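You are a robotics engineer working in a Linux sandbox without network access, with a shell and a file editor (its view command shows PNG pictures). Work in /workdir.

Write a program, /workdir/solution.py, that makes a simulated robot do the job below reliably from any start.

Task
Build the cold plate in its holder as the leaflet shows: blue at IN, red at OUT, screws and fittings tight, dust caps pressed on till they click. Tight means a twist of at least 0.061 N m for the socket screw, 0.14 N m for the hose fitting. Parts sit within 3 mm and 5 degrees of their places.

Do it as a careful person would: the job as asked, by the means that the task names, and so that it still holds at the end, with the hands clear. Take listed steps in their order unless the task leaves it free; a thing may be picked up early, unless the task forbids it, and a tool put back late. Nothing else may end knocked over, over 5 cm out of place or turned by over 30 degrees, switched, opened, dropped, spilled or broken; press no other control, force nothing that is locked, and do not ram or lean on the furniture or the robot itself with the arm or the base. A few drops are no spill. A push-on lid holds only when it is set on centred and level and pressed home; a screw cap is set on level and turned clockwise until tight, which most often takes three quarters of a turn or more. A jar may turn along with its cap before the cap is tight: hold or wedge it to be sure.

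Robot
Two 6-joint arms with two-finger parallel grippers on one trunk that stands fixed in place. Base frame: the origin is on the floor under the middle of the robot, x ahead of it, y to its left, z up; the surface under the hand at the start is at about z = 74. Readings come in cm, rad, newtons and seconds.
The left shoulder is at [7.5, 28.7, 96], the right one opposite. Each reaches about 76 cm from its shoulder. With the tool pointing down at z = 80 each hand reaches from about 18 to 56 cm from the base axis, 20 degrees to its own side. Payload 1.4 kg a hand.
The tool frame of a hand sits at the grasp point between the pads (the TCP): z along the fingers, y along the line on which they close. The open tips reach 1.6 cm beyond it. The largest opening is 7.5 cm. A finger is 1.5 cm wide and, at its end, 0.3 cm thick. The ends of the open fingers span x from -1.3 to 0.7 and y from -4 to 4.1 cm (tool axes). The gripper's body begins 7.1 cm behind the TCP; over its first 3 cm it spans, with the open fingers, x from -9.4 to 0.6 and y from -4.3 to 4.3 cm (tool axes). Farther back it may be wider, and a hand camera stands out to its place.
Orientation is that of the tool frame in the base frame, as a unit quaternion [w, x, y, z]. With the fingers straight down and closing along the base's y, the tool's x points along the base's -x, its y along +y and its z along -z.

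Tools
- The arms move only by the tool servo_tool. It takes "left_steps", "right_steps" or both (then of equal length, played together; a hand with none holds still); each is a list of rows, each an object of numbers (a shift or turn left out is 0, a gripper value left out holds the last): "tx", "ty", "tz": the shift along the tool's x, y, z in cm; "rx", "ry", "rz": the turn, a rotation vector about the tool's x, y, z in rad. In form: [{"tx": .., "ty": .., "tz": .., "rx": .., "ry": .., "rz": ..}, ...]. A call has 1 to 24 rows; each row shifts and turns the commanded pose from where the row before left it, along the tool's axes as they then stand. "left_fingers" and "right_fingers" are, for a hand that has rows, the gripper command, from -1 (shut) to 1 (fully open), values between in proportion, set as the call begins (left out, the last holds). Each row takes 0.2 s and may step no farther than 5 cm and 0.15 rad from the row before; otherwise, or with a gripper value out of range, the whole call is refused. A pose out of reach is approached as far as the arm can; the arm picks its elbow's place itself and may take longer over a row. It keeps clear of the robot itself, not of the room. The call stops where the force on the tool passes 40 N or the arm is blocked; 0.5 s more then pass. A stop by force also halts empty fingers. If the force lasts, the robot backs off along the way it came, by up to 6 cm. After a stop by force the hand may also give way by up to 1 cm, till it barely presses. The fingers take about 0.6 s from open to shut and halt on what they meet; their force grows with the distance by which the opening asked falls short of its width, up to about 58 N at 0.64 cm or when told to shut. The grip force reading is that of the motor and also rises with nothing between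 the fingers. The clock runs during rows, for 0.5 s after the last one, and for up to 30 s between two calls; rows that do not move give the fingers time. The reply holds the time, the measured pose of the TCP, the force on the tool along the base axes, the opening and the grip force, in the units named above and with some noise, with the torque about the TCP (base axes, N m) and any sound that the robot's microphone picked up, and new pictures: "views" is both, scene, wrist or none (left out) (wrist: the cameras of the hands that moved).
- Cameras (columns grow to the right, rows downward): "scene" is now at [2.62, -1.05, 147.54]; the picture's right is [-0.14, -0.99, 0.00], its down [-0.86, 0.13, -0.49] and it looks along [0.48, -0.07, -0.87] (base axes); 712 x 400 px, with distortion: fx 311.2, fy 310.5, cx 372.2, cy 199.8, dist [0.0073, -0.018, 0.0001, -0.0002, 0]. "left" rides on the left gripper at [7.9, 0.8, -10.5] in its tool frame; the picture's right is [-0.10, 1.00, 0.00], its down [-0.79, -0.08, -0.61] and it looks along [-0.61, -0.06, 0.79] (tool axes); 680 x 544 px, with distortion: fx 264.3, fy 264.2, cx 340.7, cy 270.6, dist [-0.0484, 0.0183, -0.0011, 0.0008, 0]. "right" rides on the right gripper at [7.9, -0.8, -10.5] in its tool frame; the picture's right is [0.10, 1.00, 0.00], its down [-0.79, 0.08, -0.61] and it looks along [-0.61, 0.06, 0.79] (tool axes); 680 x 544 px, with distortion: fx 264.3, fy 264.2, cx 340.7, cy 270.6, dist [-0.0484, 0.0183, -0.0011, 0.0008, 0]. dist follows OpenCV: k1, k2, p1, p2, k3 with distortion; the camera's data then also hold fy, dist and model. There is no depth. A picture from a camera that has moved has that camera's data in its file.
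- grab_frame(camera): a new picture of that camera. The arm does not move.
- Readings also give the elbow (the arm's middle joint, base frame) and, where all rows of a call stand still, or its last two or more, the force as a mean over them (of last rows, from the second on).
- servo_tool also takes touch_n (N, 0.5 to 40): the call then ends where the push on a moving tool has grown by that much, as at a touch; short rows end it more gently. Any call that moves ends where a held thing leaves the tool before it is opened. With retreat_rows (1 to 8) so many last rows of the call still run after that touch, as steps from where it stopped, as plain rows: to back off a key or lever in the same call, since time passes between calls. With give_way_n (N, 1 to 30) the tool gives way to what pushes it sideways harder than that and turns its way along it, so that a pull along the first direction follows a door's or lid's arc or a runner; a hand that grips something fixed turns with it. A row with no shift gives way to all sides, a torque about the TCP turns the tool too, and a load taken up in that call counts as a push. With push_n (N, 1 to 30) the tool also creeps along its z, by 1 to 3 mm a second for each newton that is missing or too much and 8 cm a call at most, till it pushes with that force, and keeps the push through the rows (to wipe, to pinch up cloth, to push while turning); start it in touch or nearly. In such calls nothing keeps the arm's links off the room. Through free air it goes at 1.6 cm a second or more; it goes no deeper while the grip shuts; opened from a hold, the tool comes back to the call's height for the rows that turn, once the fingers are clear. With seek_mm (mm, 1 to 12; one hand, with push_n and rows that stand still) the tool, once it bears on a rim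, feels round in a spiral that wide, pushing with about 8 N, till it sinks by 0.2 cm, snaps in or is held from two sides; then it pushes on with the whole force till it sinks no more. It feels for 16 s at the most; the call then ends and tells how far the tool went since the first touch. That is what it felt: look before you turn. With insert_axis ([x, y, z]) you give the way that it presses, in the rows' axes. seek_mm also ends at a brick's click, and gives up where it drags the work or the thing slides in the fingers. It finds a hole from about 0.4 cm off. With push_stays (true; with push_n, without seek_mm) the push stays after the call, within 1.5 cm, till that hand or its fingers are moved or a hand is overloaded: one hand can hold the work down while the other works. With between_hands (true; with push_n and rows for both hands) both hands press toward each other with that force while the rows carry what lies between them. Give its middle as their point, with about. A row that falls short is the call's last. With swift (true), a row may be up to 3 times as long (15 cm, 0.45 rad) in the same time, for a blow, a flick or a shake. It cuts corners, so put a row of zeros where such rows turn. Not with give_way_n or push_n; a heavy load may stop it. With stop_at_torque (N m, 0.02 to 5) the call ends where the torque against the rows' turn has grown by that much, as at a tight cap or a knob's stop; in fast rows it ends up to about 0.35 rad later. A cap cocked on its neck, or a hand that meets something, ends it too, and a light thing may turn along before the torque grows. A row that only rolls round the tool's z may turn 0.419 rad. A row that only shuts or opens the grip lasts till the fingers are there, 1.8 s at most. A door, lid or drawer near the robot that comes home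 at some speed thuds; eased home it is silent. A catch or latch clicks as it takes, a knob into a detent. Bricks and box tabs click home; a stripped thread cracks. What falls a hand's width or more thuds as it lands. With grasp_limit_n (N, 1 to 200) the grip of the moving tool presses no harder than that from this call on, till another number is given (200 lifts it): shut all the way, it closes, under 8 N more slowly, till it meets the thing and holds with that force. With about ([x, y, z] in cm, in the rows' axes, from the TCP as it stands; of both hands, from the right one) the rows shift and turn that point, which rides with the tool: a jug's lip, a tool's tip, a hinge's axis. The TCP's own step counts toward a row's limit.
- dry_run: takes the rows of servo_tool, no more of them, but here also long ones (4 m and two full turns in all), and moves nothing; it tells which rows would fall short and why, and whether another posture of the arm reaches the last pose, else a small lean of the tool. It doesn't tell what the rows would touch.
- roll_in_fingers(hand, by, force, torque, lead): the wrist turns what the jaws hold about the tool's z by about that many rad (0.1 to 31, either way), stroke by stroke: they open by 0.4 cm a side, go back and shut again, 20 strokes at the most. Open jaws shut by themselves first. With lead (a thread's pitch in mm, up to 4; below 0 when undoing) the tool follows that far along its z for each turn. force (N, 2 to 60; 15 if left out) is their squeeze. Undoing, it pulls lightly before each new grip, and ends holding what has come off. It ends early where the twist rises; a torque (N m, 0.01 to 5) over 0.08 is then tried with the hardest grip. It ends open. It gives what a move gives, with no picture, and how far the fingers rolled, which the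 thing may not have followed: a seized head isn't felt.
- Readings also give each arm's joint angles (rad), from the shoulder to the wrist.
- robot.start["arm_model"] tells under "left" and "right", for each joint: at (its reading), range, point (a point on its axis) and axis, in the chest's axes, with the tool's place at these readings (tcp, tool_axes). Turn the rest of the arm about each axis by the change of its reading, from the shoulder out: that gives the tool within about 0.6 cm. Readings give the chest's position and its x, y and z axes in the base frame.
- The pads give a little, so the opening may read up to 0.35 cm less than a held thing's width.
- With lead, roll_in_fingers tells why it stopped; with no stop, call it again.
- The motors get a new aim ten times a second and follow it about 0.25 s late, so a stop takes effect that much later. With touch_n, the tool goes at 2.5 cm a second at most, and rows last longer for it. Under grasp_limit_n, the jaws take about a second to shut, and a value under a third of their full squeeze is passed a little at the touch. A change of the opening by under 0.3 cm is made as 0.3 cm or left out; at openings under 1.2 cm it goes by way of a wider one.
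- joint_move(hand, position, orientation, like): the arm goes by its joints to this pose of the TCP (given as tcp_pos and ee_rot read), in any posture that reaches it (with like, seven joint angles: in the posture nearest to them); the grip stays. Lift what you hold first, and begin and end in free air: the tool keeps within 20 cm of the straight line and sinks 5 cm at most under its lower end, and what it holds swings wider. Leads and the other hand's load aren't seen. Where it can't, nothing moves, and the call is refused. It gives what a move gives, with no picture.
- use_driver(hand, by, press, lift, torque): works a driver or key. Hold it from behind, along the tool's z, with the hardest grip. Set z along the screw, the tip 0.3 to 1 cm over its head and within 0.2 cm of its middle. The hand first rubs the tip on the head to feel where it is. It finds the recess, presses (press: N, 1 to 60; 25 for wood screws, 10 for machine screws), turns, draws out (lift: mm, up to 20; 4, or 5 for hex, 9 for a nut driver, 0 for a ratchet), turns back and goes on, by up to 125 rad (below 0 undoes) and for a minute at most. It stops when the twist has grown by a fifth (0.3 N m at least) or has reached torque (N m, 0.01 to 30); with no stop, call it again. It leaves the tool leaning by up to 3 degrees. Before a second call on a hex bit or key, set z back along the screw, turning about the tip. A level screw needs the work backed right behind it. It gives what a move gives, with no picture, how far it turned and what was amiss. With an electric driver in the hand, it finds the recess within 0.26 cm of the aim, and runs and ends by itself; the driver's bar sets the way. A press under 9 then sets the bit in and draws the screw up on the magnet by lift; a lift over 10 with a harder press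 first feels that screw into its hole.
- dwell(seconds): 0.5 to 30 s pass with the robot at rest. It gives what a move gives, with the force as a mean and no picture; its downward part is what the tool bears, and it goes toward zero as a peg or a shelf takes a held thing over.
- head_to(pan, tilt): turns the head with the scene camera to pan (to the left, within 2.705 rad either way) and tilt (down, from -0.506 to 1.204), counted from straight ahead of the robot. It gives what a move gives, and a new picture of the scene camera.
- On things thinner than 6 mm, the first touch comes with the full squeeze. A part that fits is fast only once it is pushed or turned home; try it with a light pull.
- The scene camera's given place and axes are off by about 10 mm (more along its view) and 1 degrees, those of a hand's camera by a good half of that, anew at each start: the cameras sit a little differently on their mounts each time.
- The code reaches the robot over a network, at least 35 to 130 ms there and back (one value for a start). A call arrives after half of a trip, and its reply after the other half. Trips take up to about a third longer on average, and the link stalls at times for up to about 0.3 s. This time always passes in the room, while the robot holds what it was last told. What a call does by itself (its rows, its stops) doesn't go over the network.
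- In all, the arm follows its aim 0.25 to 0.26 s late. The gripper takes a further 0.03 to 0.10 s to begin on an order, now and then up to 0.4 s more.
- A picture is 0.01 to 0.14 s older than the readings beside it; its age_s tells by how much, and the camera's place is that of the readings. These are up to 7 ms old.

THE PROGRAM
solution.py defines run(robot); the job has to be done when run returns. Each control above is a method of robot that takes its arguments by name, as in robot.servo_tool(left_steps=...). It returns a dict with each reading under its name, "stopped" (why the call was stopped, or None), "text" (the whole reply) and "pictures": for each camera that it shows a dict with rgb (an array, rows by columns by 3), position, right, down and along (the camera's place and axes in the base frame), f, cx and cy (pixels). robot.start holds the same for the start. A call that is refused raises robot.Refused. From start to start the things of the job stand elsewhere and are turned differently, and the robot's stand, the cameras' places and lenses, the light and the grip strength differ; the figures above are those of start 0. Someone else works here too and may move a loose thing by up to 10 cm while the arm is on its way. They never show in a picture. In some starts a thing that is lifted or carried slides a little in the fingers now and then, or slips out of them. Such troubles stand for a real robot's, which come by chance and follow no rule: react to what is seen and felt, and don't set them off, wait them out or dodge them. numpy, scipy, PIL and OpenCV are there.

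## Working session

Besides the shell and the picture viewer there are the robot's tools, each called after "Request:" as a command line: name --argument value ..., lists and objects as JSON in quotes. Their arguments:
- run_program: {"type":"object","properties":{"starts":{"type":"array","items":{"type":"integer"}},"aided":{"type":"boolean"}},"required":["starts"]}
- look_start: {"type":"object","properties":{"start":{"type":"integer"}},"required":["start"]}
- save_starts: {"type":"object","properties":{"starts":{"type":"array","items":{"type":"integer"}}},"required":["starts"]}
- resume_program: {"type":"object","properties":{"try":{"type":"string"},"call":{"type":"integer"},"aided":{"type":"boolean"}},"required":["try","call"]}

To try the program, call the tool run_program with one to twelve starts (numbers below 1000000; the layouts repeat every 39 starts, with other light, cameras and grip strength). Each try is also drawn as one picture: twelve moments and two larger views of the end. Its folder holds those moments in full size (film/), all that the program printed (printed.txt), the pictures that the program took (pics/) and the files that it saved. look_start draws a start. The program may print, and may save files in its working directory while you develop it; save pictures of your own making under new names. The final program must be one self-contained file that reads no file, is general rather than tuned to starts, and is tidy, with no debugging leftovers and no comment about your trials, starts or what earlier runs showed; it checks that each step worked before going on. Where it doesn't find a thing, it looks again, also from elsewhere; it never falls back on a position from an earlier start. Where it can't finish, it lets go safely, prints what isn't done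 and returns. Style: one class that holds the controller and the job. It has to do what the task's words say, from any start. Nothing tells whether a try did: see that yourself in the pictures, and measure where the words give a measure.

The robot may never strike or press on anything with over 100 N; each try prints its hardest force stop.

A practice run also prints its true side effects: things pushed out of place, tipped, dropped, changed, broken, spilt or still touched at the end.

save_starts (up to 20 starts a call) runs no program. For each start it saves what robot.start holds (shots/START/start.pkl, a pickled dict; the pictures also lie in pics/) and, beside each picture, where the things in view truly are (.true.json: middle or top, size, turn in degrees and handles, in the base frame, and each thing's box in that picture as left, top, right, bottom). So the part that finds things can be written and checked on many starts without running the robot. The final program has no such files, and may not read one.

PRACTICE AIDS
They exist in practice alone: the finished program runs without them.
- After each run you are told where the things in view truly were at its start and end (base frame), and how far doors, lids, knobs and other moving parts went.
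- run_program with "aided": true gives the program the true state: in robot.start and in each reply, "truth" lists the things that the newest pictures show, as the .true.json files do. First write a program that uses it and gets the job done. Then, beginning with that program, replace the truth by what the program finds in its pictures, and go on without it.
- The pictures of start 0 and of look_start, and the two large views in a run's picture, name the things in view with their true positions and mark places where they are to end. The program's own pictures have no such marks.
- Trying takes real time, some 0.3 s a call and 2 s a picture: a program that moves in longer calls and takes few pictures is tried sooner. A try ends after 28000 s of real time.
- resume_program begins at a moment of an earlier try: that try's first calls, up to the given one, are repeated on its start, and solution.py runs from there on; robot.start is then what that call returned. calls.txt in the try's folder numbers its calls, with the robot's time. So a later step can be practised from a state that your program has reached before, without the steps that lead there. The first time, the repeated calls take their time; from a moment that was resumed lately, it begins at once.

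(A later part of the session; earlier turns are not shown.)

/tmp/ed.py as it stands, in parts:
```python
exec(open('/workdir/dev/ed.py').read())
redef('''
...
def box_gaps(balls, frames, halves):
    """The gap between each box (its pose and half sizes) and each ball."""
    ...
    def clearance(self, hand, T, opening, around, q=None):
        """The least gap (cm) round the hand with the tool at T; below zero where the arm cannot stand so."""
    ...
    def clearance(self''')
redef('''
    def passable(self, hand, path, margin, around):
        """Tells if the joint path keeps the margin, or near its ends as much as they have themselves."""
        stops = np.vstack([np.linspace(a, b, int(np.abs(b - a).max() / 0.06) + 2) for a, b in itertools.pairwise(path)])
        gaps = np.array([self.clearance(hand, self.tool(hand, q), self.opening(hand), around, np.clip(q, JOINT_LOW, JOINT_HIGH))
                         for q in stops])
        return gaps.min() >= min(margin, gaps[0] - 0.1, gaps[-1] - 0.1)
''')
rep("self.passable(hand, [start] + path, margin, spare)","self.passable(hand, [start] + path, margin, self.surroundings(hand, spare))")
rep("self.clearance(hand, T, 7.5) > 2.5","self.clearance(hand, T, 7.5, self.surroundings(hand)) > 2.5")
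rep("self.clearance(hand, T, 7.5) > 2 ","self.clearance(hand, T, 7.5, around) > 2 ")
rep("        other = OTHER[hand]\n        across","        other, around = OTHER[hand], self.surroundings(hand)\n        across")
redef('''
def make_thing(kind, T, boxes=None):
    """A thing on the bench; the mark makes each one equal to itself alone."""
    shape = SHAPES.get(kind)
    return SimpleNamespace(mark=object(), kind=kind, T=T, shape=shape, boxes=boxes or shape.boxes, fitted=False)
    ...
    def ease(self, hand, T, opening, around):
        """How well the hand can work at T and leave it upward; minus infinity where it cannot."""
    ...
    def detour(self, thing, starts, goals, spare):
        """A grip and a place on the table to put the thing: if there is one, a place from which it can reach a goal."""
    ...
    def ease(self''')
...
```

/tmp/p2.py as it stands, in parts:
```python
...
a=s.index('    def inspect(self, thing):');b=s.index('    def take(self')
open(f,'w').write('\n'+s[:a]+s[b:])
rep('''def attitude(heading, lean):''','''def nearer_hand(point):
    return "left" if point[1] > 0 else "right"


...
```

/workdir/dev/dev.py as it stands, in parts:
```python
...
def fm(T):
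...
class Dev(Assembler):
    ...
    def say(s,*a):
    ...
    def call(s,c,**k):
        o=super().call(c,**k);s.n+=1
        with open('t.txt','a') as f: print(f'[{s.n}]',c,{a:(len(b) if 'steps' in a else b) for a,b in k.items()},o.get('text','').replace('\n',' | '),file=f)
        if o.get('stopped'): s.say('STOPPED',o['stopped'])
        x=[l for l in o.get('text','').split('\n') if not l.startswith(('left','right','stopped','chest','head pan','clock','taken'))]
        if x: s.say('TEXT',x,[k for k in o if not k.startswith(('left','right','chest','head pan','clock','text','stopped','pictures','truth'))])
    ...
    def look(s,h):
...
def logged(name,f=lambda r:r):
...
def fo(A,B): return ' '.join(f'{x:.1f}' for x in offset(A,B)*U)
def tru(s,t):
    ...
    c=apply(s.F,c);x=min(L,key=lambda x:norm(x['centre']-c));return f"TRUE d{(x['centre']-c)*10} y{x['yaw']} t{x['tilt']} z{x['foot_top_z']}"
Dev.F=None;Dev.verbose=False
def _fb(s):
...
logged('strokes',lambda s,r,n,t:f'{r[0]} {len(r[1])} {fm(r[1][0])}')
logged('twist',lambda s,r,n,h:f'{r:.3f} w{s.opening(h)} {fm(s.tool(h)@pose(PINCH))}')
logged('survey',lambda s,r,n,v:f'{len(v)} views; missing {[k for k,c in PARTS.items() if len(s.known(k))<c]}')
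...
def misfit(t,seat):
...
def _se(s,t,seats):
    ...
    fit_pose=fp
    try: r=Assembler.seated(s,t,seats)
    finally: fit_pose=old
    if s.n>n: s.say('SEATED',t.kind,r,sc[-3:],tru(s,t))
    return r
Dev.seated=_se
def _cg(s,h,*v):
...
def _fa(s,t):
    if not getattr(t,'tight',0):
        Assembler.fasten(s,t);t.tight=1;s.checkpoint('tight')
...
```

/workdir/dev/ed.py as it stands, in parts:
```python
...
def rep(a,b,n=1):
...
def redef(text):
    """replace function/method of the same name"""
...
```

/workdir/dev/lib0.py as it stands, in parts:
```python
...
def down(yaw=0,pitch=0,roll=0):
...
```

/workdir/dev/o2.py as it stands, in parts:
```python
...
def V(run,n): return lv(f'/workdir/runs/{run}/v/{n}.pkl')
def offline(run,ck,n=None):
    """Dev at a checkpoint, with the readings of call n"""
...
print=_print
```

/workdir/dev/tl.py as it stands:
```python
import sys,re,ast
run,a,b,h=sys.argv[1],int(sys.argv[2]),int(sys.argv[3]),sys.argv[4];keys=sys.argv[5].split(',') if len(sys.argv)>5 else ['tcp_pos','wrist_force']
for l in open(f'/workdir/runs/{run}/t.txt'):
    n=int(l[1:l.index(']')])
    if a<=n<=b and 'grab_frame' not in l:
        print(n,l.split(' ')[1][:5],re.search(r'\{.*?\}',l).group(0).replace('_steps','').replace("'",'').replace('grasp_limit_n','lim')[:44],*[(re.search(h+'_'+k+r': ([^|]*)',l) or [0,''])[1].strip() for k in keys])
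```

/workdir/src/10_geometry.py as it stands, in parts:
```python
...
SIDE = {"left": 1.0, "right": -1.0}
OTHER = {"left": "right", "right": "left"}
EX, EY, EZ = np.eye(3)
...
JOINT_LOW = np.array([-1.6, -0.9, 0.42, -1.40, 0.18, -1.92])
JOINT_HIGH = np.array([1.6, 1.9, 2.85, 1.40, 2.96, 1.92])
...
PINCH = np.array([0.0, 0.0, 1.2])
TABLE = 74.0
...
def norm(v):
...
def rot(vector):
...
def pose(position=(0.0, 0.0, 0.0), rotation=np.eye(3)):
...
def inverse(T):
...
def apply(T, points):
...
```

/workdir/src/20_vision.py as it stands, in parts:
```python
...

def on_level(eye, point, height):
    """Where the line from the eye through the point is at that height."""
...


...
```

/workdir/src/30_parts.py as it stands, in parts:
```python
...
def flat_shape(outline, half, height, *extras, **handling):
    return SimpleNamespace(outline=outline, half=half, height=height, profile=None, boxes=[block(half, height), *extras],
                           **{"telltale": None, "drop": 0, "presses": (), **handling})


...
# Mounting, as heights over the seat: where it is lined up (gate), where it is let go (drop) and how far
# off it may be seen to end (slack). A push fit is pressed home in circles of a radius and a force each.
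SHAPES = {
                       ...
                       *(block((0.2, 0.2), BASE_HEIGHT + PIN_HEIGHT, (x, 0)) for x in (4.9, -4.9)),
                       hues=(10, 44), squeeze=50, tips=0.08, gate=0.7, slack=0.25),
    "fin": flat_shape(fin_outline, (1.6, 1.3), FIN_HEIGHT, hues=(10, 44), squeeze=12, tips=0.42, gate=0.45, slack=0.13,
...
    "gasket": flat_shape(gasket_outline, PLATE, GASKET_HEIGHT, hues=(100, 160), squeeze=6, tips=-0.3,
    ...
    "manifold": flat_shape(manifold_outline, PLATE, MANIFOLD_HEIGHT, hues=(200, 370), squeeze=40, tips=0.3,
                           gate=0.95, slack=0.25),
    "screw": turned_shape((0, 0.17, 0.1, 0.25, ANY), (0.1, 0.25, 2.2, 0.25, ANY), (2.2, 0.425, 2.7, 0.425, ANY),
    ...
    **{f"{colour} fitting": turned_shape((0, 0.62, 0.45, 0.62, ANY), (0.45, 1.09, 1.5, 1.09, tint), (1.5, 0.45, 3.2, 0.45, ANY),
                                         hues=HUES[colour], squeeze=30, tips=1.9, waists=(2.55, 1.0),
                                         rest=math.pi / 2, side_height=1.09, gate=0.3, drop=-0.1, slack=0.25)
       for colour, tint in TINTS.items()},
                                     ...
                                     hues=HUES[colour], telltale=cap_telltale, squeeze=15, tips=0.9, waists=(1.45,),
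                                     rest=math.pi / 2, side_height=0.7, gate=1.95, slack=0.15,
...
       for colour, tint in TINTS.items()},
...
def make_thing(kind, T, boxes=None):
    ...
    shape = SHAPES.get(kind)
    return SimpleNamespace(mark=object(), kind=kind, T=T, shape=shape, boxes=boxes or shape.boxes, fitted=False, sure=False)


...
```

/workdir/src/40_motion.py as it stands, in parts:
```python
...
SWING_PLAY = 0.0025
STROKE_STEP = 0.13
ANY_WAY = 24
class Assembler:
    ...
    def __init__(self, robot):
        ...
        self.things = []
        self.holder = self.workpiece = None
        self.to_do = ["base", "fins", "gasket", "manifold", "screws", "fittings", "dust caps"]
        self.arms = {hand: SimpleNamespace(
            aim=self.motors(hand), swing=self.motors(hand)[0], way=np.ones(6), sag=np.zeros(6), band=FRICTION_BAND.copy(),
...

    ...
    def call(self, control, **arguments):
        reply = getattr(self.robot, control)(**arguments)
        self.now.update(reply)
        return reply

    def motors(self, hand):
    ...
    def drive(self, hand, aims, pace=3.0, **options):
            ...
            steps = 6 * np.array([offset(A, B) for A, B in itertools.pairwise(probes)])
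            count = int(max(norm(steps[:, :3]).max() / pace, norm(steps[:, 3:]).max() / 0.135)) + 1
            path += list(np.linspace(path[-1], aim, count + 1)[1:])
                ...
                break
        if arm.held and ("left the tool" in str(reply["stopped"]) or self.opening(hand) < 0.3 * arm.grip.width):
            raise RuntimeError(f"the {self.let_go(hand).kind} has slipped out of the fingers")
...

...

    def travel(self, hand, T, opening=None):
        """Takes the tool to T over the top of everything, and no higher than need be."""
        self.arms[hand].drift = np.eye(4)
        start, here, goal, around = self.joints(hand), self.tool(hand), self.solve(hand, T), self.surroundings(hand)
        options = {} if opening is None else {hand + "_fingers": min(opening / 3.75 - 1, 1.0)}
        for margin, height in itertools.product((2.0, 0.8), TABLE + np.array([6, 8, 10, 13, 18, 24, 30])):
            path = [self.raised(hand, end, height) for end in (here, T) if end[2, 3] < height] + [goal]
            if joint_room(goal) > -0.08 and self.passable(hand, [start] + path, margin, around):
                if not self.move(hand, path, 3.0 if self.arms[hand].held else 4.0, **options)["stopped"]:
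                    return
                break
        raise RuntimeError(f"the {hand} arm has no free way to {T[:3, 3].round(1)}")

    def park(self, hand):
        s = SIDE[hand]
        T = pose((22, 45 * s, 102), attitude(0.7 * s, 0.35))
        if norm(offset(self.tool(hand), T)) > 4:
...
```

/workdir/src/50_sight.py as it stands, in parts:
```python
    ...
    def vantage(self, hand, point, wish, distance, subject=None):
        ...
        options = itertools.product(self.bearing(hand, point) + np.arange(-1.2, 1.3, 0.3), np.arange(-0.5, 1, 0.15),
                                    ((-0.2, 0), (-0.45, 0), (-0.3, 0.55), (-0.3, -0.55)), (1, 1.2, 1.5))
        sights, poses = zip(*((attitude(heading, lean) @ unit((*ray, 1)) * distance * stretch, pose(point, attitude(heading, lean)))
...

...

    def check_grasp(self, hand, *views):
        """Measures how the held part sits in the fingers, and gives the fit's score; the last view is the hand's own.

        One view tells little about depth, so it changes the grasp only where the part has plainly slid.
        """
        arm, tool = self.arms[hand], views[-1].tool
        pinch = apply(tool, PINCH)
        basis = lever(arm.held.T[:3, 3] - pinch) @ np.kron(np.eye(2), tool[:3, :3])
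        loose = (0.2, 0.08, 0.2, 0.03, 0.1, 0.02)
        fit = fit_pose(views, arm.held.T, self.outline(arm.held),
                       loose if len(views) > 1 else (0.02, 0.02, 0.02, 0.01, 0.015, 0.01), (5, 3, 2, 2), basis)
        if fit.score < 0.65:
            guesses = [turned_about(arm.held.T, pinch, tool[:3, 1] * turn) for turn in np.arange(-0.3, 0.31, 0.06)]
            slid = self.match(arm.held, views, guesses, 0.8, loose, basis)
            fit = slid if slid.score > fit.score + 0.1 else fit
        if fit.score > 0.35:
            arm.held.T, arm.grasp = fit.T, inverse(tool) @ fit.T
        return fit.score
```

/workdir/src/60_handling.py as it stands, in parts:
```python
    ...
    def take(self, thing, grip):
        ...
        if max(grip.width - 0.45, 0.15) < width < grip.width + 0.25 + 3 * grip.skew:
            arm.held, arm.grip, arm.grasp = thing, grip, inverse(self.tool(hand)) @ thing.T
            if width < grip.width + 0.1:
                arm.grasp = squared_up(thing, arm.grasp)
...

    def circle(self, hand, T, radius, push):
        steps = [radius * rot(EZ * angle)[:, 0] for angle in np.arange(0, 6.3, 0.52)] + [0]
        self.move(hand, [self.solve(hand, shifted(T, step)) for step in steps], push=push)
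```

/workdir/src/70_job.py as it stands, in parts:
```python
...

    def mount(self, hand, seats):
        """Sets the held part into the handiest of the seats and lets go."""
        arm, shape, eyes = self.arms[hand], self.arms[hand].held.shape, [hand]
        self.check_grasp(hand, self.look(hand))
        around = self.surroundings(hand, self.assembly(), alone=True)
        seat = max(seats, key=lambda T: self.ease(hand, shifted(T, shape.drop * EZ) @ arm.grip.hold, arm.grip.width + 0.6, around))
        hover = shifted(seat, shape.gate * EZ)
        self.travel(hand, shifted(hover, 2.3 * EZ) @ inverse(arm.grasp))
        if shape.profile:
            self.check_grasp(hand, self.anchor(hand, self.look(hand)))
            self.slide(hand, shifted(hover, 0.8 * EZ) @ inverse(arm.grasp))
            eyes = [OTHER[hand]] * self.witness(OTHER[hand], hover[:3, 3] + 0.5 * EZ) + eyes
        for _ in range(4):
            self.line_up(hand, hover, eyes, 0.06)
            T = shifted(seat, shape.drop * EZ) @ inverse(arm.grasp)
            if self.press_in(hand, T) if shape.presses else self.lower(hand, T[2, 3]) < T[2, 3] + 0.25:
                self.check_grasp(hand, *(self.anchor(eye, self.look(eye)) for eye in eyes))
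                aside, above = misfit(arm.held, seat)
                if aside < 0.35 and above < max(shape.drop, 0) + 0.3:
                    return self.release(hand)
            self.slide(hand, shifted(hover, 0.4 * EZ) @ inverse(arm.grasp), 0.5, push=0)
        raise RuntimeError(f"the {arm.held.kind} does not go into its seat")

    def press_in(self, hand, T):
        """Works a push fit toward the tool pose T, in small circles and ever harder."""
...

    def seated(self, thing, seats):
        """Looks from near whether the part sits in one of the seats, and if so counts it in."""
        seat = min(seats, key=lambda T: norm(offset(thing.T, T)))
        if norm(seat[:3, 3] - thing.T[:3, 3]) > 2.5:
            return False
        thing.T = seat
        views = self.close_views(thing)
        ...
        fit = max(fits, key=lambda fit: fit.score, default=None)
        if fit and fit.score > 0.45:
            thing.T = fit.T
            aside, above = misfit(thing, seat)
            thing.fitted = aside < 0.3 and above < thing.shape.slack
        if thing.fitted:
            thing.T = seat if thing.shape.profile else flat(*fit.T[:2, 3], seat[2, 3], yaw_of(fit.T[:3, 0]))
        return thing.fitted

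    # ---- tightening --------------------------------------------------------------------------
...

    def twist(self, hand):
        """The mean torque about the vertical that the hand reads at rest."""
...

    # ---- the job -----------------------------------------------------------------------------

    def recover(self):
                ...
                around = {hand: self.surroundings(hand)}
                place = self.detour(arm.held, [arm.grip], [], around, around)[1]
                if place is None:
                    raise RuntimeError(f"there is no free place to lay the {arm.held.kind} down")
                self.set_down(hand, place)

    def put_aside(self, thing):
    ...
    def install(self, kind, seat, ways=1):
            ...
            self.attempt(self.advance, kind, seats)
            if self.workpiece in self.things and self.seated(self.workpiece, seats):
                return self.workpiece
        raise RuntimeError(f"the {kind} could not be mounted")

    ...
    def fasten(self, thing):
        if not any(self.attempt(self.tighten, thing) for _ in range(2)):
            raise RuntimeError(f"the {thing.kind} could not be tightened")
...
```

View /tmp/a.png

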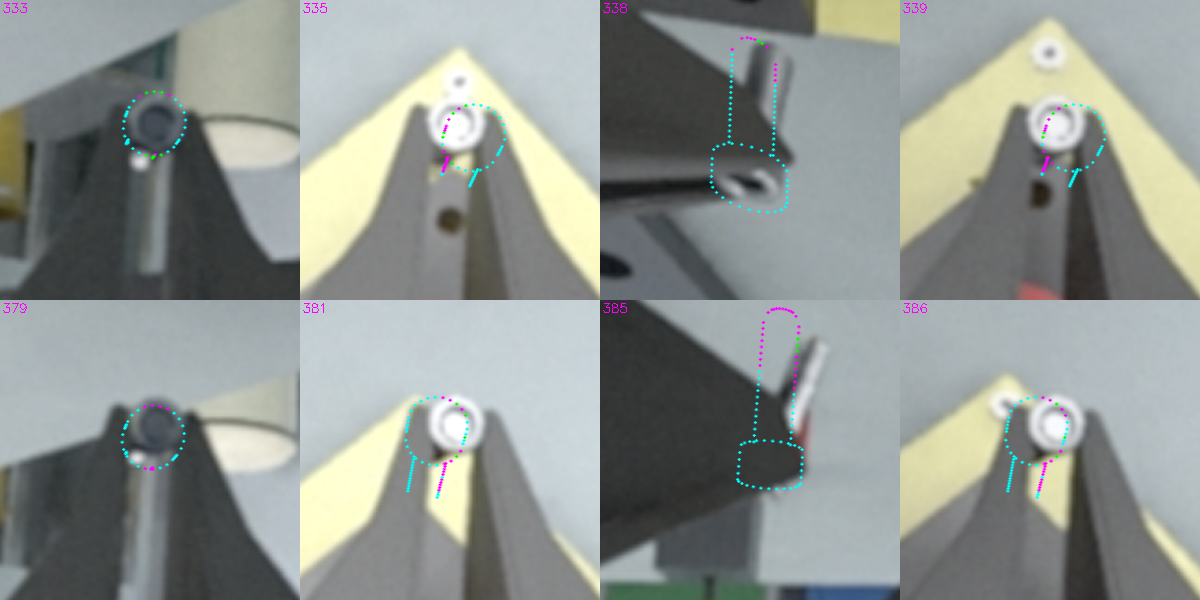

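```bash
cd /workdir && cat > /tmp/p4.py <<'E'
exec(open('/workdir/dev/ed.py').read())
rep('''def on_level(eye, point, height):''','''def scan(views, T, outline, shifts):
    """How well a shape's edges show in the views, from 0 to 1, for each shift of the pose T."""
    total, count = 0, 20
    for view in views:
        edges = outline(apply(inverse(T), view.T[:3, 3]))
        edges = edges[::len(edges) // 120 + 1]
        points, _, _, normal, _ = edges_in_picture(view, T, edges)
        pixels = project(view, points + shifts[:, None])
        change = -sum(sample(slope, pixels + BORDER) * n[:, None] for slope, n in zip(view.slopes, normal.T))
        contrast = np.where(edges[:, 9:].any(1), np.maximum(np.sum(change * edges[:, 9:], 2), 0), norm(change))
        seen = sample(view.hidden, pixels, 255) == 0
        total, count = total + np.sum(seen * contrast / (contrast + 0.15), 1), count + seen.sum(1)
    return total / count


def on_level(eye, point, height):''')
redef('''
    def check_grasp(self, hand, *views):
        """Measures how the held part sits in the fingers, and gives the fit's score; the last view is the hand's own.

        It can slide and turn only in the plane of the pads. One view tells little about depth, so it changes
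        the grasp only where the part has plainly slid.
        """
        arm, tool = self.arms[hand], views[-1].tool
        pinch, outline = apply(tool, PINCH), self.outline(arm.held)
        basis = lever(arm.held.T[:3, 3] - pinch) @ np.kron(np.eye(2), tool[:3, :3])
        loose = (0.2, 0.05, 0.2, 0.03, 0.1, 0.02)
        fit = fit_pose(views, arm.held.T, outline, loose if len(views) > 1 else (0.02, 0.02, 0.02, 0.01, 0.015, 0.01),
                       (4, 3, 2, 2), basis)
        if fit.score < 0.7:
            steps = np.arange(-0.72, 0.73, 0.06)
            shifts, slides = np.array(list(itertools.product(steps, [0], steps))) @ tool[:3, :3].T, []
            for turn in np.arange(-0.48, 0.49, 0.04):
                T = turned_about(arm.held.T, pinch, tool[:3, 1] * turn)
                merits = scan(views, T, arm.held.shape.outline, shifts) - 0.1 * (norm(shifts) + abs(turn))
                slides.append((merits.max(), shifted(T, shifts[merits.argmax()])))
            for _, T in sorted(slides, key=lambda slide: -slide[0])[:3]:
                slid = fit_pose(views, T, outline, loose, (3, 2, 2), basis)
                fit = slid if slid.score > fit.score + (0.05 if len(views) > 1 else 0.15) else fit
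        if fit.score > 0.35:
            arm.held.T, arm.grasp = fit.T, inverse(tool) @ fit.T
        return fit.score
''')
rep("waists=(2.55, 1.0)","waists=(2.75, 1.0)")
E
python /tmp/p4.py; cat > /tmp/w1.py <<'E'
exec(open('/workdir/dev/o2.py').read())
s=offline('039_start55',1326,1341);t=s.known('blue fitting')[0];M=s.known('manifold')[0]
p=apply(M.T,(-2.4,0,1.55+.3+.5));s.arms['left'].held=t;t.T=pose(p+.3*EZ)
print(fm(s.tool('left')),p)
st=dict(o=0,c=[])
oo=obstructed
def obstructed(*a):
    r=oo(*a);st['o']+=1;return r
oc=s.clearance
def cl(*a):
    r=oc(*a);st['c'].append(r);return r
s.clearance=cl;s.travel=lambda *a:print(fm(a[1]))
om=s.comfort
def cm(*a):
    r=om(*a);print('feasible',np.isfinite(r).sum(),len(r));return r
s.comfort=cm
print(s.witness('right',p),st)
E
python /tmp/w1.py
```

```text
(53.67,10.93,81.62|y46.4 t143.5@46) [54.5 11.2 78.1]
feasible 179 1080
False {'o': 66, 'c': [np.float64(-5.15471767703353), np.float64(-5.856707722525436), np.float64(-4.0622869816242515), np.float64(-4.679978498328769), np.float64(-5.0478455256076735), np.float64(-4.9920501911315736), np.float64(-5.110910940613396), np.float64(-3.4488784268366737), np.float64(-6.384300520317126), np.float64(-7.084430336735459), np.float64(-4.835443821417172), np.float64(-2.711750837168541), np.float64(-7.557004969543836), np.float64(-5.353157559510571), np.float64(-4.8164505180559445), np.float64(-4.315442966646986), np.float64(-5.6952888643256205), np.float64(-4.764847087420561), np.float64(-5.883117213010275), np.float64(-6.718401084671218), np.float64(-0.5723995506180317), np.float64(-5.952092988962557), np.float64(-4.230662438427933), np.float64(-2.9377346877667723), np.float64(-4.0756416212543), np.float64(-5.567411889966435), np.float64(-6.0891224990933805), np.float64(-6.510799769025746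), np.float64(-6.54440158682732), np.float64(-4.670829392238009), np.float64(-5.3977139379923225), np.float64(-4.758833273252176), np.float64(-5.902927685908827), np.float64(-2.56689801006799), np.float64(-2.3521885317550524), np.float64(-4.9489815313641), np.float64(-3.9508774182308612), np.float64(-5.529954109673048), np.float64(-1.8489331248211487), np.float64(-4.151467582595721), np.float64(-2.846442273629861), np.float64(-5.151376342077331), np.float64(-4.890051855374245), np.float64(-5.502279994682631), np.float64(-5.312961485394935), np.float64(-3.3908793131534054), np.float64(-3.0764158120831673), np.float64(-4.050101392275783), np.float64(-1.7943743018385288), np.float64(-4.450071600971431), np.float64(-3.710400318078753), np.float64(-7.19791750098184), np.float64(-5.11501262901819), np.float64(-3.8283286459369483), np.float64(-4.315036622189926), np.float64(-4.803494321361117), np.float64(-5.868861792783848), np.float64(-5.784745103576982), np.float64(-4.686997928877629), np.float64(-6.167903611384073), np.float64(-5.8315025270929475), np.float64(-0.2827821557864425), np.float64(-4.729243673138461), np.float64(-7.424998341887561), np.float64(-6.414664777408243), np.float64(-5.540833049528128)]}
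```

```bash
cd /workdir && cat > /tmp/p5.py <<'E'
exec(open('/workdir/dev/ed.py').read())
rep("(1, 1.2, 1.5))","(1, 1.2, 1.5, 1.9, 2.4))")
redef('''
    def travel(self, hand, T, opening=None):
        """Takes the tool to T over the top of everything but no higher than need be, backing off first if it has to."""
        self.arms[hand].drift = np.eye(4)
        start, here, goal, around = self.joints(hand), self.tool(hand), self.solve(hand, T), self.surroundings(hand)
        options = {} if opening is None else {hand + "_fingers": min(opening / 3.75 - 1, 1.0)}
        exits = [here] + [shifted(here, 8 * way) for way in (-here[:3, 2], SIDE[hand] * EY + 0.3 * EZ, 0.3 * EZ - EX)]
        for margin, first, height in itertools.product((2.0, 0.8, 0.1), exits, TABLE + np.array([6, 8, 10, 13, 18, 24, 30])):
            path = [] if first is here else [self.raised(hand, first, 0)]
            path += [self.raised(hand, end, height) for end in (first, T) if end[2, 3] < height] + [goal]
            if joint_room(goal) > -0.08 and self.passable(hand, [start] + path, margin, around):
                if not self.move(hand, path, 3.0 if self.arms[hand].held else 4.0, **options)["stopped"]:
                    return
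                break
        raise RuntimeError(f"the {hand} arm has no free way to {T[:3, 3].round(1)}")
''')
redef('''
    def passable(self, hand, path, margin, around):
        """Tells if hand and load keep the margin along the joint path, or as much as its ends have themselves."""
        arm = self.arms[hand]

        def gap(q):
            T = self.tool(hand, q)
            least = self.clearance(hand, T, self.opening(hand), around, np.clip(q, JOINT_LOW, JOINT_HIGH))
            if not arm.held:
                return least
            load = apply(T @ arm.grasp, np.vstack(box_hulls(arm.held.boxes, 0)))
            return min(least, load[:, 2].min() - TABLE, box_gaps(np.c_[load, np.zeros(len(load))], around.frames, around.halves).min())
        margin = min(margin, gap(path[0]) - 0.1, gap(path[-1]) - 0.1)
        return all(gap(q) >= margin for a, b in itertools.pairwise(path) for q in np.linspace(a, b, int(np.abs(b - a).max() / 0.05) + 2))
''')
rep("norm(steps[:, 3:]).max() / 0.135","norm(steps[:, 3:]).max() / 0.144")
rep("STROKE_STEP = 0.13","STROKE_STEP = 0.135")
rep("""        self.now.update(reply)
""","""        self.now.update(reply)
        self.clicked = self.clicked or any(sound in str(reply.get("heard")) for sound in ("snap", "click"))
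""")
rep("""        self.holder = self.workpiece = None
""","""        self.holder = self.workpiece = None
        self.clicked = False
""")
rep('''A push fit is pressed home in circles of a radius and a force each.''','''Where it sticks it is worked in by circles of a radius and a force each.''')
rep('''"presses": ()''','''"circles": ()''',2)
rep("gate=0.7, slack=0.25),","gate=0.75, slack=0.35, circles=((0.2, 2), (0.4, 2))),")
rep("""slack=0.13,
                      touch=0, presses=((0.1, 2), (0.2, 2), (0.3, 3), (0.15, 8), (0.15, 14))),""","""slack=0.15,
                      circles=((0.1, 2), (0.2, 2), (0.3, 3), (0.15, 8))),""")
rep("gate=0.95, slack=0.25),","gate=1.0, slack=0.5, circles=((0.2, 2), (0.4, 2))),")
rep("drop=-0.1, slack=0.25)","drop=-0.1, slack=0.25,\n                                         circles=((0.2, 1),))")
rep("""gate=1.95, slack=0.15,
                                     touch=1.2, presses=((0.1, 2), (0.2, 3), (0.1, 8), (0.1, 15), (0.1, 22), (0.1, 30)))""","""gate=1.95, drop=0.5, slack=0.15,
                                     circles=((0.1, 2), (0.2, 3), (0.3, 4)))""")
redef('''
    def circle(self, hand, T, radius, push):
        """Goes once round the upright through T, at the height that the tool has, pressing down."""
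        T = shifted(T, (self.tool(hand)[2, 3] - T[2, 3]) * EZ)
        steps = [radius * rot(EZ * angle)[:, 0] for angle in np.arange(0, 6.3, 0.52)] + [0]
        self.move(hand, [self.solve(hand, shifted(T, step)) for step in steps], push=push)

    def press(self, hand, force):
        """Presses straight down, ever harder up to that force or until something clicks, and eases off."""
        start = self.joints(hand)
        for push in np.linspace(8, force, 5):
            if self.clicked or self.move(hand, [self.joints(hand)] * 2, 1.5, push=push)["stopped"]:
                break
        self.move(hand, [start], 1.5, push=0)
''')
redef('''
    def mount(self, hand, seats):
        """Sets the held part into the handiest of the seats and lets go."""
        arm, shape, eyes = self.arms[hand], self.arms[hand].held.shape, [hand]
        around = self.surroundings(hand, self.assembly(), alone=True)
        seat = max(seats, key=lambda T: self.ease(hand, shifted(T, shape.drop * EZ) @ arm.grip.hold, arm.grip.width + 0.6, around))
        hover = shifted(seat, shape.gate * EZ)
        self.travel(hand, shifted(hover, 2.8 * EZ) @ inverse(arm.grasp))
        self.slide(hand, shifted(hover, 1.2 * EZ) @ inverse(arm.grasp), 0.7)
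        if shape.profile and self.witness(OTHER[hand], hover[:3, 3] + 0.5 * EZ):
            eyes.insert(0, OTHER[hand])
        for _ in range(4):
            self.line_up(hand, hover, eyes, 0.06)
            self.clicked = False
            if self.insert(hand, shifted(seat, shape.drop * EZ) @ inverse(arm.grasp)):
                self.check_grasp(hand, *(self.anchor(eye, self.look(eye)) for eye in eyes))
                aside, above = misfit(arm.held, seat)
                if self.clicked or (aside < 0.4 and above < max(shape.drop, 0) + 0.35):
                    return self.finish(hand, seat)
            self.slide(hand, shifted(hover, 0.5 * EZ) @ inverse(arm.grasp), 0.5, push=0)
        raise RuntimeError(f"the {arm.held.kind} does not go into its seat")
''')
s=open('/workdir/src/70_job.py').read()
a=s.index('    def press_in(');b=s.index('    def seated(')
s=s[:a]+'''    def insert(self, hand, T):
        """Lets the held part down to the tool pose T, working it in where it sticks; tells if it has come so far.

        A fin's pocket is too shallow for the height to tell, so a fin is always worked in.
        """
        thing = self.arms[hand].held
        self.lower(hand, T[2, 3])
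        for radius, push in thing.shape.circles:
            if thing.kind == "fin" or self.tool(hand)[2, 3] > T[2, 3] + 0.2:
                self.circle(hand, T, radius, push)
        return self.clicked or self.tool(hand)[2, 3] < T[2, 3] + 0.28

    def finish(self, hand, seat):
        """Lets go of a part in its seat. A cap is first pressed on till it clicks, a fin is pressed home afterwards."""
        thing, R = self.arms[hand].held, self.tool(hand)[:3, :3]
        if "cap" in thing.kind:
            self.let_go(hand)
            self.set_fingers(hand, 0, 40)
            self.press(hand, 30)
            thing.T, thing.fitted = seat, self.clicked
        self.release(hand)
        if thing.kind == "fin":
            T = pose(apply(seat, FIN_HEIGHT * EZ), R) @ pose((np.clip(3 * R[2, 0], -0.55, 0.55), 0, -1.55))
            self.set_fingers(hand, 0.6)
            self.settle(hand, shifted(T, 0.5 * EZ), 0.25, PINCH, 0)
            self.lower(hand, T[2, 3] - 0.2, 0.4)
            self.press(hand, 22)
            self.slide(hand, shifted(T, 3.5 * EZ), 1.0)

'''+s[b:]
a=s.index('    def twist(');b=s.index('    # ---- the job')
s=s[:a]+'''    def twisted(self, hand, thing):
        """Tells if the hand reads well more than the tight twist, beyond what it reads while the part runs free."""
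        limit = np.clip(np.median(thing.twists), 0.04, 0.09) + 1.25 * THREADS[thing.kind].torque
        readings = [self.now[hand + "_ft_torque"][2]]
        while len(readings) < 3 and np.mean(readings) > limit - 0.015:
            readings.append(self.call("dwell", seconds=0.5)[hand + "_ft_torque"][2])
        return np.mean(readings) > limit

    def tighten(self, thing):
        """Turns a screw or a fitting down with the fingertips, the last of the way in short steps, until it twice feels tight."""
        thread, (hand, arc) = THREADS[thing.kind], self.strokes(thing)
        opening, run_in, signs = thread.width + 1.1, 2 * math.pi * thread.turns - 0.5, 0
        self.park(OTHER[hand])
        self.travel(hand, shifted(arc[0], 3.5 * EZ), opening)
        self.anchor(hand, self.look(hand))
        for _ in range(int((max(run_in - thing.turned, 0) + 12) / STROKE_STEP / len(arc))):
            if norm(offset(self.tool(hand) @ pose(PINCH), arc[0] @ pose(PINCH))[:3] * (1, 1, 0.3)) > 0.17:
                self.settle(hand, shifted(arc[0], 0.1 * EZ), 0.1, PINCH, 0)
            self.lower(hand, arc[0][2, 3] + 0.07, 0.4)
            firm = thing.turned + STROKE_STEP * len(arc) > run_in
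            if not -0.45 < self.set_fingers(hand, 0, 200 if firm else 30, thread.width - 0.1) - thread.width < 0.2:
                raise RuntimeError(f"the fingers have missed the {thing.kind}")
            done = 0
            while done < len(arc) - 1 and signs < 2:
                stop = min(done + max(2, int((run_in - thing.turned) / STROKE_STEP)), len(arc) - 1)
                stopped = self.move(hand, [self.solve(hand, T) for T in arc[done + 1:stop + 1]], push=0)["stopped"]
                stop = int(np.argmin([norm(offset(self.tool(hand), T)[3:]) for T in arc])) if stopped else stop
                thing.turned, done = thing.turned + (stop - done) * STROKE_STEP, stop
                if stopped:
                    break
                if thing.turned < run_in:
                    thing.twists.append(self.now[hand + "_ft_torque"][2])
                else:
                    signs += self.twisted(hand, thing)
            if signs == 2:
                thing.T = shifted(thing.T, -thread.way * EZ)
                return self.release(hand, 1.1)
            self.set_fingers(hand, opening)
            self.move(hand, [self.solve(hand, T) for T in arc[done::-1]])
        raise RuntimeError(f"the {thing.kind} does not come tight")

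'''+s[b:]
open('/workdir/src/70_job.py','w').write(s)
rep("fitted=False, sure=False)","fitted=False, sure=False,\n                           turned=0.0, twists=[0.05])")
redef('''
    def set_fingers(self, hand, opening, force=200, width=0.0):
        """Opens the fingers so wide, or shuts them with a limited force on a width, and gives the opening reached."""
        order = {hand + "_fingers": float(np.clip(opening / 3.75 - 1, -1, 1)), "grasp_limit_n": force}
        for _ in range(4):
            before = self.opening(hand)
            self.drive(hand, [self.arms[hand].aim] * 2, **order)
            if min(abs(self.opening(hand) - before), abs(self.opening(hand) - opening - width) - 0.15) < 0.04:
                break
        return self.opening(hand)
''')
rep('''                place = self.detour(arm.held, [arm.grip], [], around, around)[1]
                if place is None:
                    raise RuntimeError(f"there is no free place to lay the {arm.held.kind} down")
                self.set_down(hand, place)
''','''                place = self.detour(arm.held, [arm.grip], [], around, around)[1] if arm.held.shape.profile else None
                self.set_down(hand, arm.grip.origin if place is None else place)
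''')
rep("            arm.held, arm.grip, arm.grasp = thing, grip, inverse(self.tool(hand)) @ thing.T\n","            arm.held, arm.grip, arm.grasp, grip.origin = thing, grip, inverse(self.tool(hand)) @ thing.T, thing.T\n")
rep('''        if norm(seat[:3, 3] - thing.T[:3, 3]) > 2.5:
            return False
''','''        if thing.fitted or norm(seat[:3, 3] - thing.T[:3, 3]) > 2.5:
            return
''')
rep("        if fit and fit.score > 0.45:\n            thing.T = fit.T\n            aside","        if fit and fit.score > 0.35:\n            thing.T = fit.T\n            aside")
rep("yaw_of(fit.T[:3, 0]))\n        return thing.fitted\n","yaw_of(fit.T[:3, 0]))\n")
rep("    def seated(self, thing, seats):","    def check_seat(self, thing, seats):")
rep('''            if self.workpiece in self.things and self.seated(self.workpiece, seats):
                return self.workpiece
''','''            if self.workpiece in self.things:
                self.attempt(self.check_seat, self.workpiece, seats)
                if self.workpiece.fitted:
                    return self.workpiece
''')
rep("self.tighten, thing) for _ in range(2))","self.tighten, thing) for _ in range(4))")
# dev
rep("Assembler.seated(s,t,seats)","Assembler.check_seat(s,t,seats)");rep("Dev.seated=_se","Dev.check_seat=_se");rep("t.kind,r,sc[-3:]","t.kind,t.fitted,sc[-3:]")
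rep("'clock','taken'))]","'clock','taken','stops so'))]")
rep("logged('twist',lambda s,r,n,h:f'{r:.3f} w","logged('press',lambda s,r,n,h,F:f'{s.n-n} {s.clicked}')\nlogged('twisted',lambda s,r,n,h,t:f'{r} {s.now[h+\"_ft_torque\"][2]} b{np.median(t.twists):.3f} {t.turned:.1f} w")
rep("        o=super().call(c,**k);s.n+=1\n","        if time.time()-T0>s.limit: raise TimeoutError\n        o=super().call(c,**k);s.n+=1\n")
rep("Dev.F=None;","Dev.F=None;Dev.limit=5000;Dev.loose_only=False;")
rep("    if not getattr(t,'tight',0):","    if not getattr(t,'tight',0) and not s.loose_only:")
open('/workdir/dev/quick.py','w').write('''
Dev.loose_only=True;Dev.limit=1700
def main(s):
    s.work();s.say('END',s.to_do)
''')
E
python /tmp/p5.py; python dev/build.py dev/dev.py dev/quick.py; cat > /tmp/w2.py <<'E'
exec(open('/workdir/dev/o2.py').read())
s=offline('039_start42',318,414)
s.move=lambda h,p,*a,**k:(print(len(p),[fm(s.tool(h,q)) for q in p]),{'stopped':None})[1]
t0=time.time();s.park('left');s.park('right');print(time.time()-t0)
# grasp check replay
for a,b,c in((333,338,339),(379,385,386)):
    v0,v1,v2=[V('039_start42',n) for n in(a,b,c)];t=s.known('screw')[0];arm=s.arms['right'];arm.held=t
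    T=min([T for k,T in v0.things if k=='screw'],key=lambda T:norm(T[:3,3]-v0.tool[:3,3]));g=inverse(v0.tool)@T
    for st in([0]*6,[.4,0,-.2,0,.25,0]):
        arm.grasp=nudged(g,np.array(st,float));t.T=v2.tool@arm.grasp;s.now['truth']=v2.truth;t0=time.time()
        print(round(s.check_grasp('right',v1,v2),2),fo(g,arm.grasp),fm(t.T),tru(s,t),round(time.time()-t0,2))
E
python /tmp/w2.py
```

```text
UNDEFINED CUR in misfit
UNDEFINED CUR in print
built 1850 lines
3 ['(46.77,-5.06,104.00|y115.5 t140.9@-66)', '(22.00,45.00,104.00|y-139.9 t159.9@40)', '(22.00,45.00,102.00|y-139.9 t159.9@40)']
3 ['(31.12,-7.91,84.79|y-44.3 t140.1@-46)', '(26.16,-12.27,98.00|y-44.3 t140.1@-46)', '(22.00,-45.00,102.00|y139.9 t159.9@-40)']
0.5350017547607422
0.76 -3.3 0.0 -1.4 -0.1 0.4 -0.0 (40.42,-8.48,77.99|y-44.7 t8.3@134) TRUE d[ 1.43 -2.01  2.76] y153.0 t7 z[78.2, 81.0] 0.3
0.79 -3.2 -0.0 -1.5 0.0 0.6 -0.0 (40.42,-8.48,78.01|y-44.7 t8.5@134) TRUE d[ 1.45 -2.08  2.6 ] y153.0 t7 z[78.2, 81.0] 0.32
0.82 1.2 -0.0 1.8 0.0 1.6 0.0 (40.32,-9.44,78.60|y-44.6 t19.2@134) TRUE d[0.18 0.83 1.28] y178.0 t18 z[78.5, 81.5] 0.34
0.74 1.0 -0.1 1.4 0.1 0.1 0.0 (40.28,-9.40,78.60|y-44.6 t17.7@134) TRUE d[0.25 0.68 1.1 ] y178.0 t18 z[78.5, 81.5] 0.34
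```

```bash
cd /workdir && python - <<'E'
exec(open('/workdir/dev/ed.py').read())
rep("self.witness(OTHER[hand], hover[:3, 3] + 0.5 * EZ)","self.witness(OTHER[hand], hover[:3, 3] + 1.8 * EZ)")
E
cat > dev/sm.py <<'E'
# summary of a batch: python dev/sm.py NNN
import sys,glob,re
for d in sorted(glob.glob(f'/workdir/runs/{sys.argv[1]}_start*'),key=lambda d:int(d.split('start')[1])):
    st=int(d.split('start')[1]);L=open(d+'/o.txt').read().split('\n');tm=open(d+'/time.txt').read().strip().split('\n')[-1].split();out=''
    for i,l in enumerate(L):
        if not l.startswith('['):continue
        n=l[1:l.index(']')];w=l.split()[1:]
        if w[0]=='plan':
            k=re.search(r'plan (.*?) \(',l).group(1);k={'fin':'f'}.get(k,k.split()[-1][0].upper());out+=f' {k}'+('>' if 'VIA' in l else '')+('NONE' if 'NONE' in l else '')
        elif w[0]=='take' and w[1]=='False':out+=f'-t{n}'
        elif w[0]=='SEATED' and ' False' in l:out+=f'-s{n}'
        elif w[0]=='inspect' and ' False' in l:out+='?'
        elif w[0]=='witness' and w[1]=='False':out+='-w'
        elif w[0]=='insert' and w[1]=='False':out+='-i'
        elif w[0]=='survey':out+=f' sv{n}'+l.split('missing ')[1].replace('[]','')
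        elif w[0]=='strokes':out+=f' T{w[2]}'
        elif w[0]=='STOPPED':out+=f' X{n}' if 'left the tool' in l else f' STOP{n}'
        elif w[0]=='TEXT':out+=f' {re.sub("[^a-z ]","",l.split("TEXT")[1].split("]")[0]).replace("heard","").strip()[:20]}'
        elif w[0]=='PRINT':out+=f' [{n} {" ".join(w[2:]).replace("the ","")[:42]}]'
        elif w[0]=='CRASH':out+=f' CRASH{n} '+' '.join(x.strip() for x in L[-7:] if x.strip() and '^^' not in x)[-200 if 'TimeoutError' not in ''.join(L[-4:]) else -12:]
        elif w[0]=='END':out+=' DONE' if '[]' in l else ' FAIL'
    print(f'{st}/{st%39} {tm[0]}c {tm[1]}s:'+out[:int(sys.argv[2]) if len(sys.argv)>2 else 700])
E
python dev/build.py dev/dev.py dev/quick.py
```

```text
UNDEFINED CUR in misfit
UNDEFINED CUR in print
built 1850 lines
```

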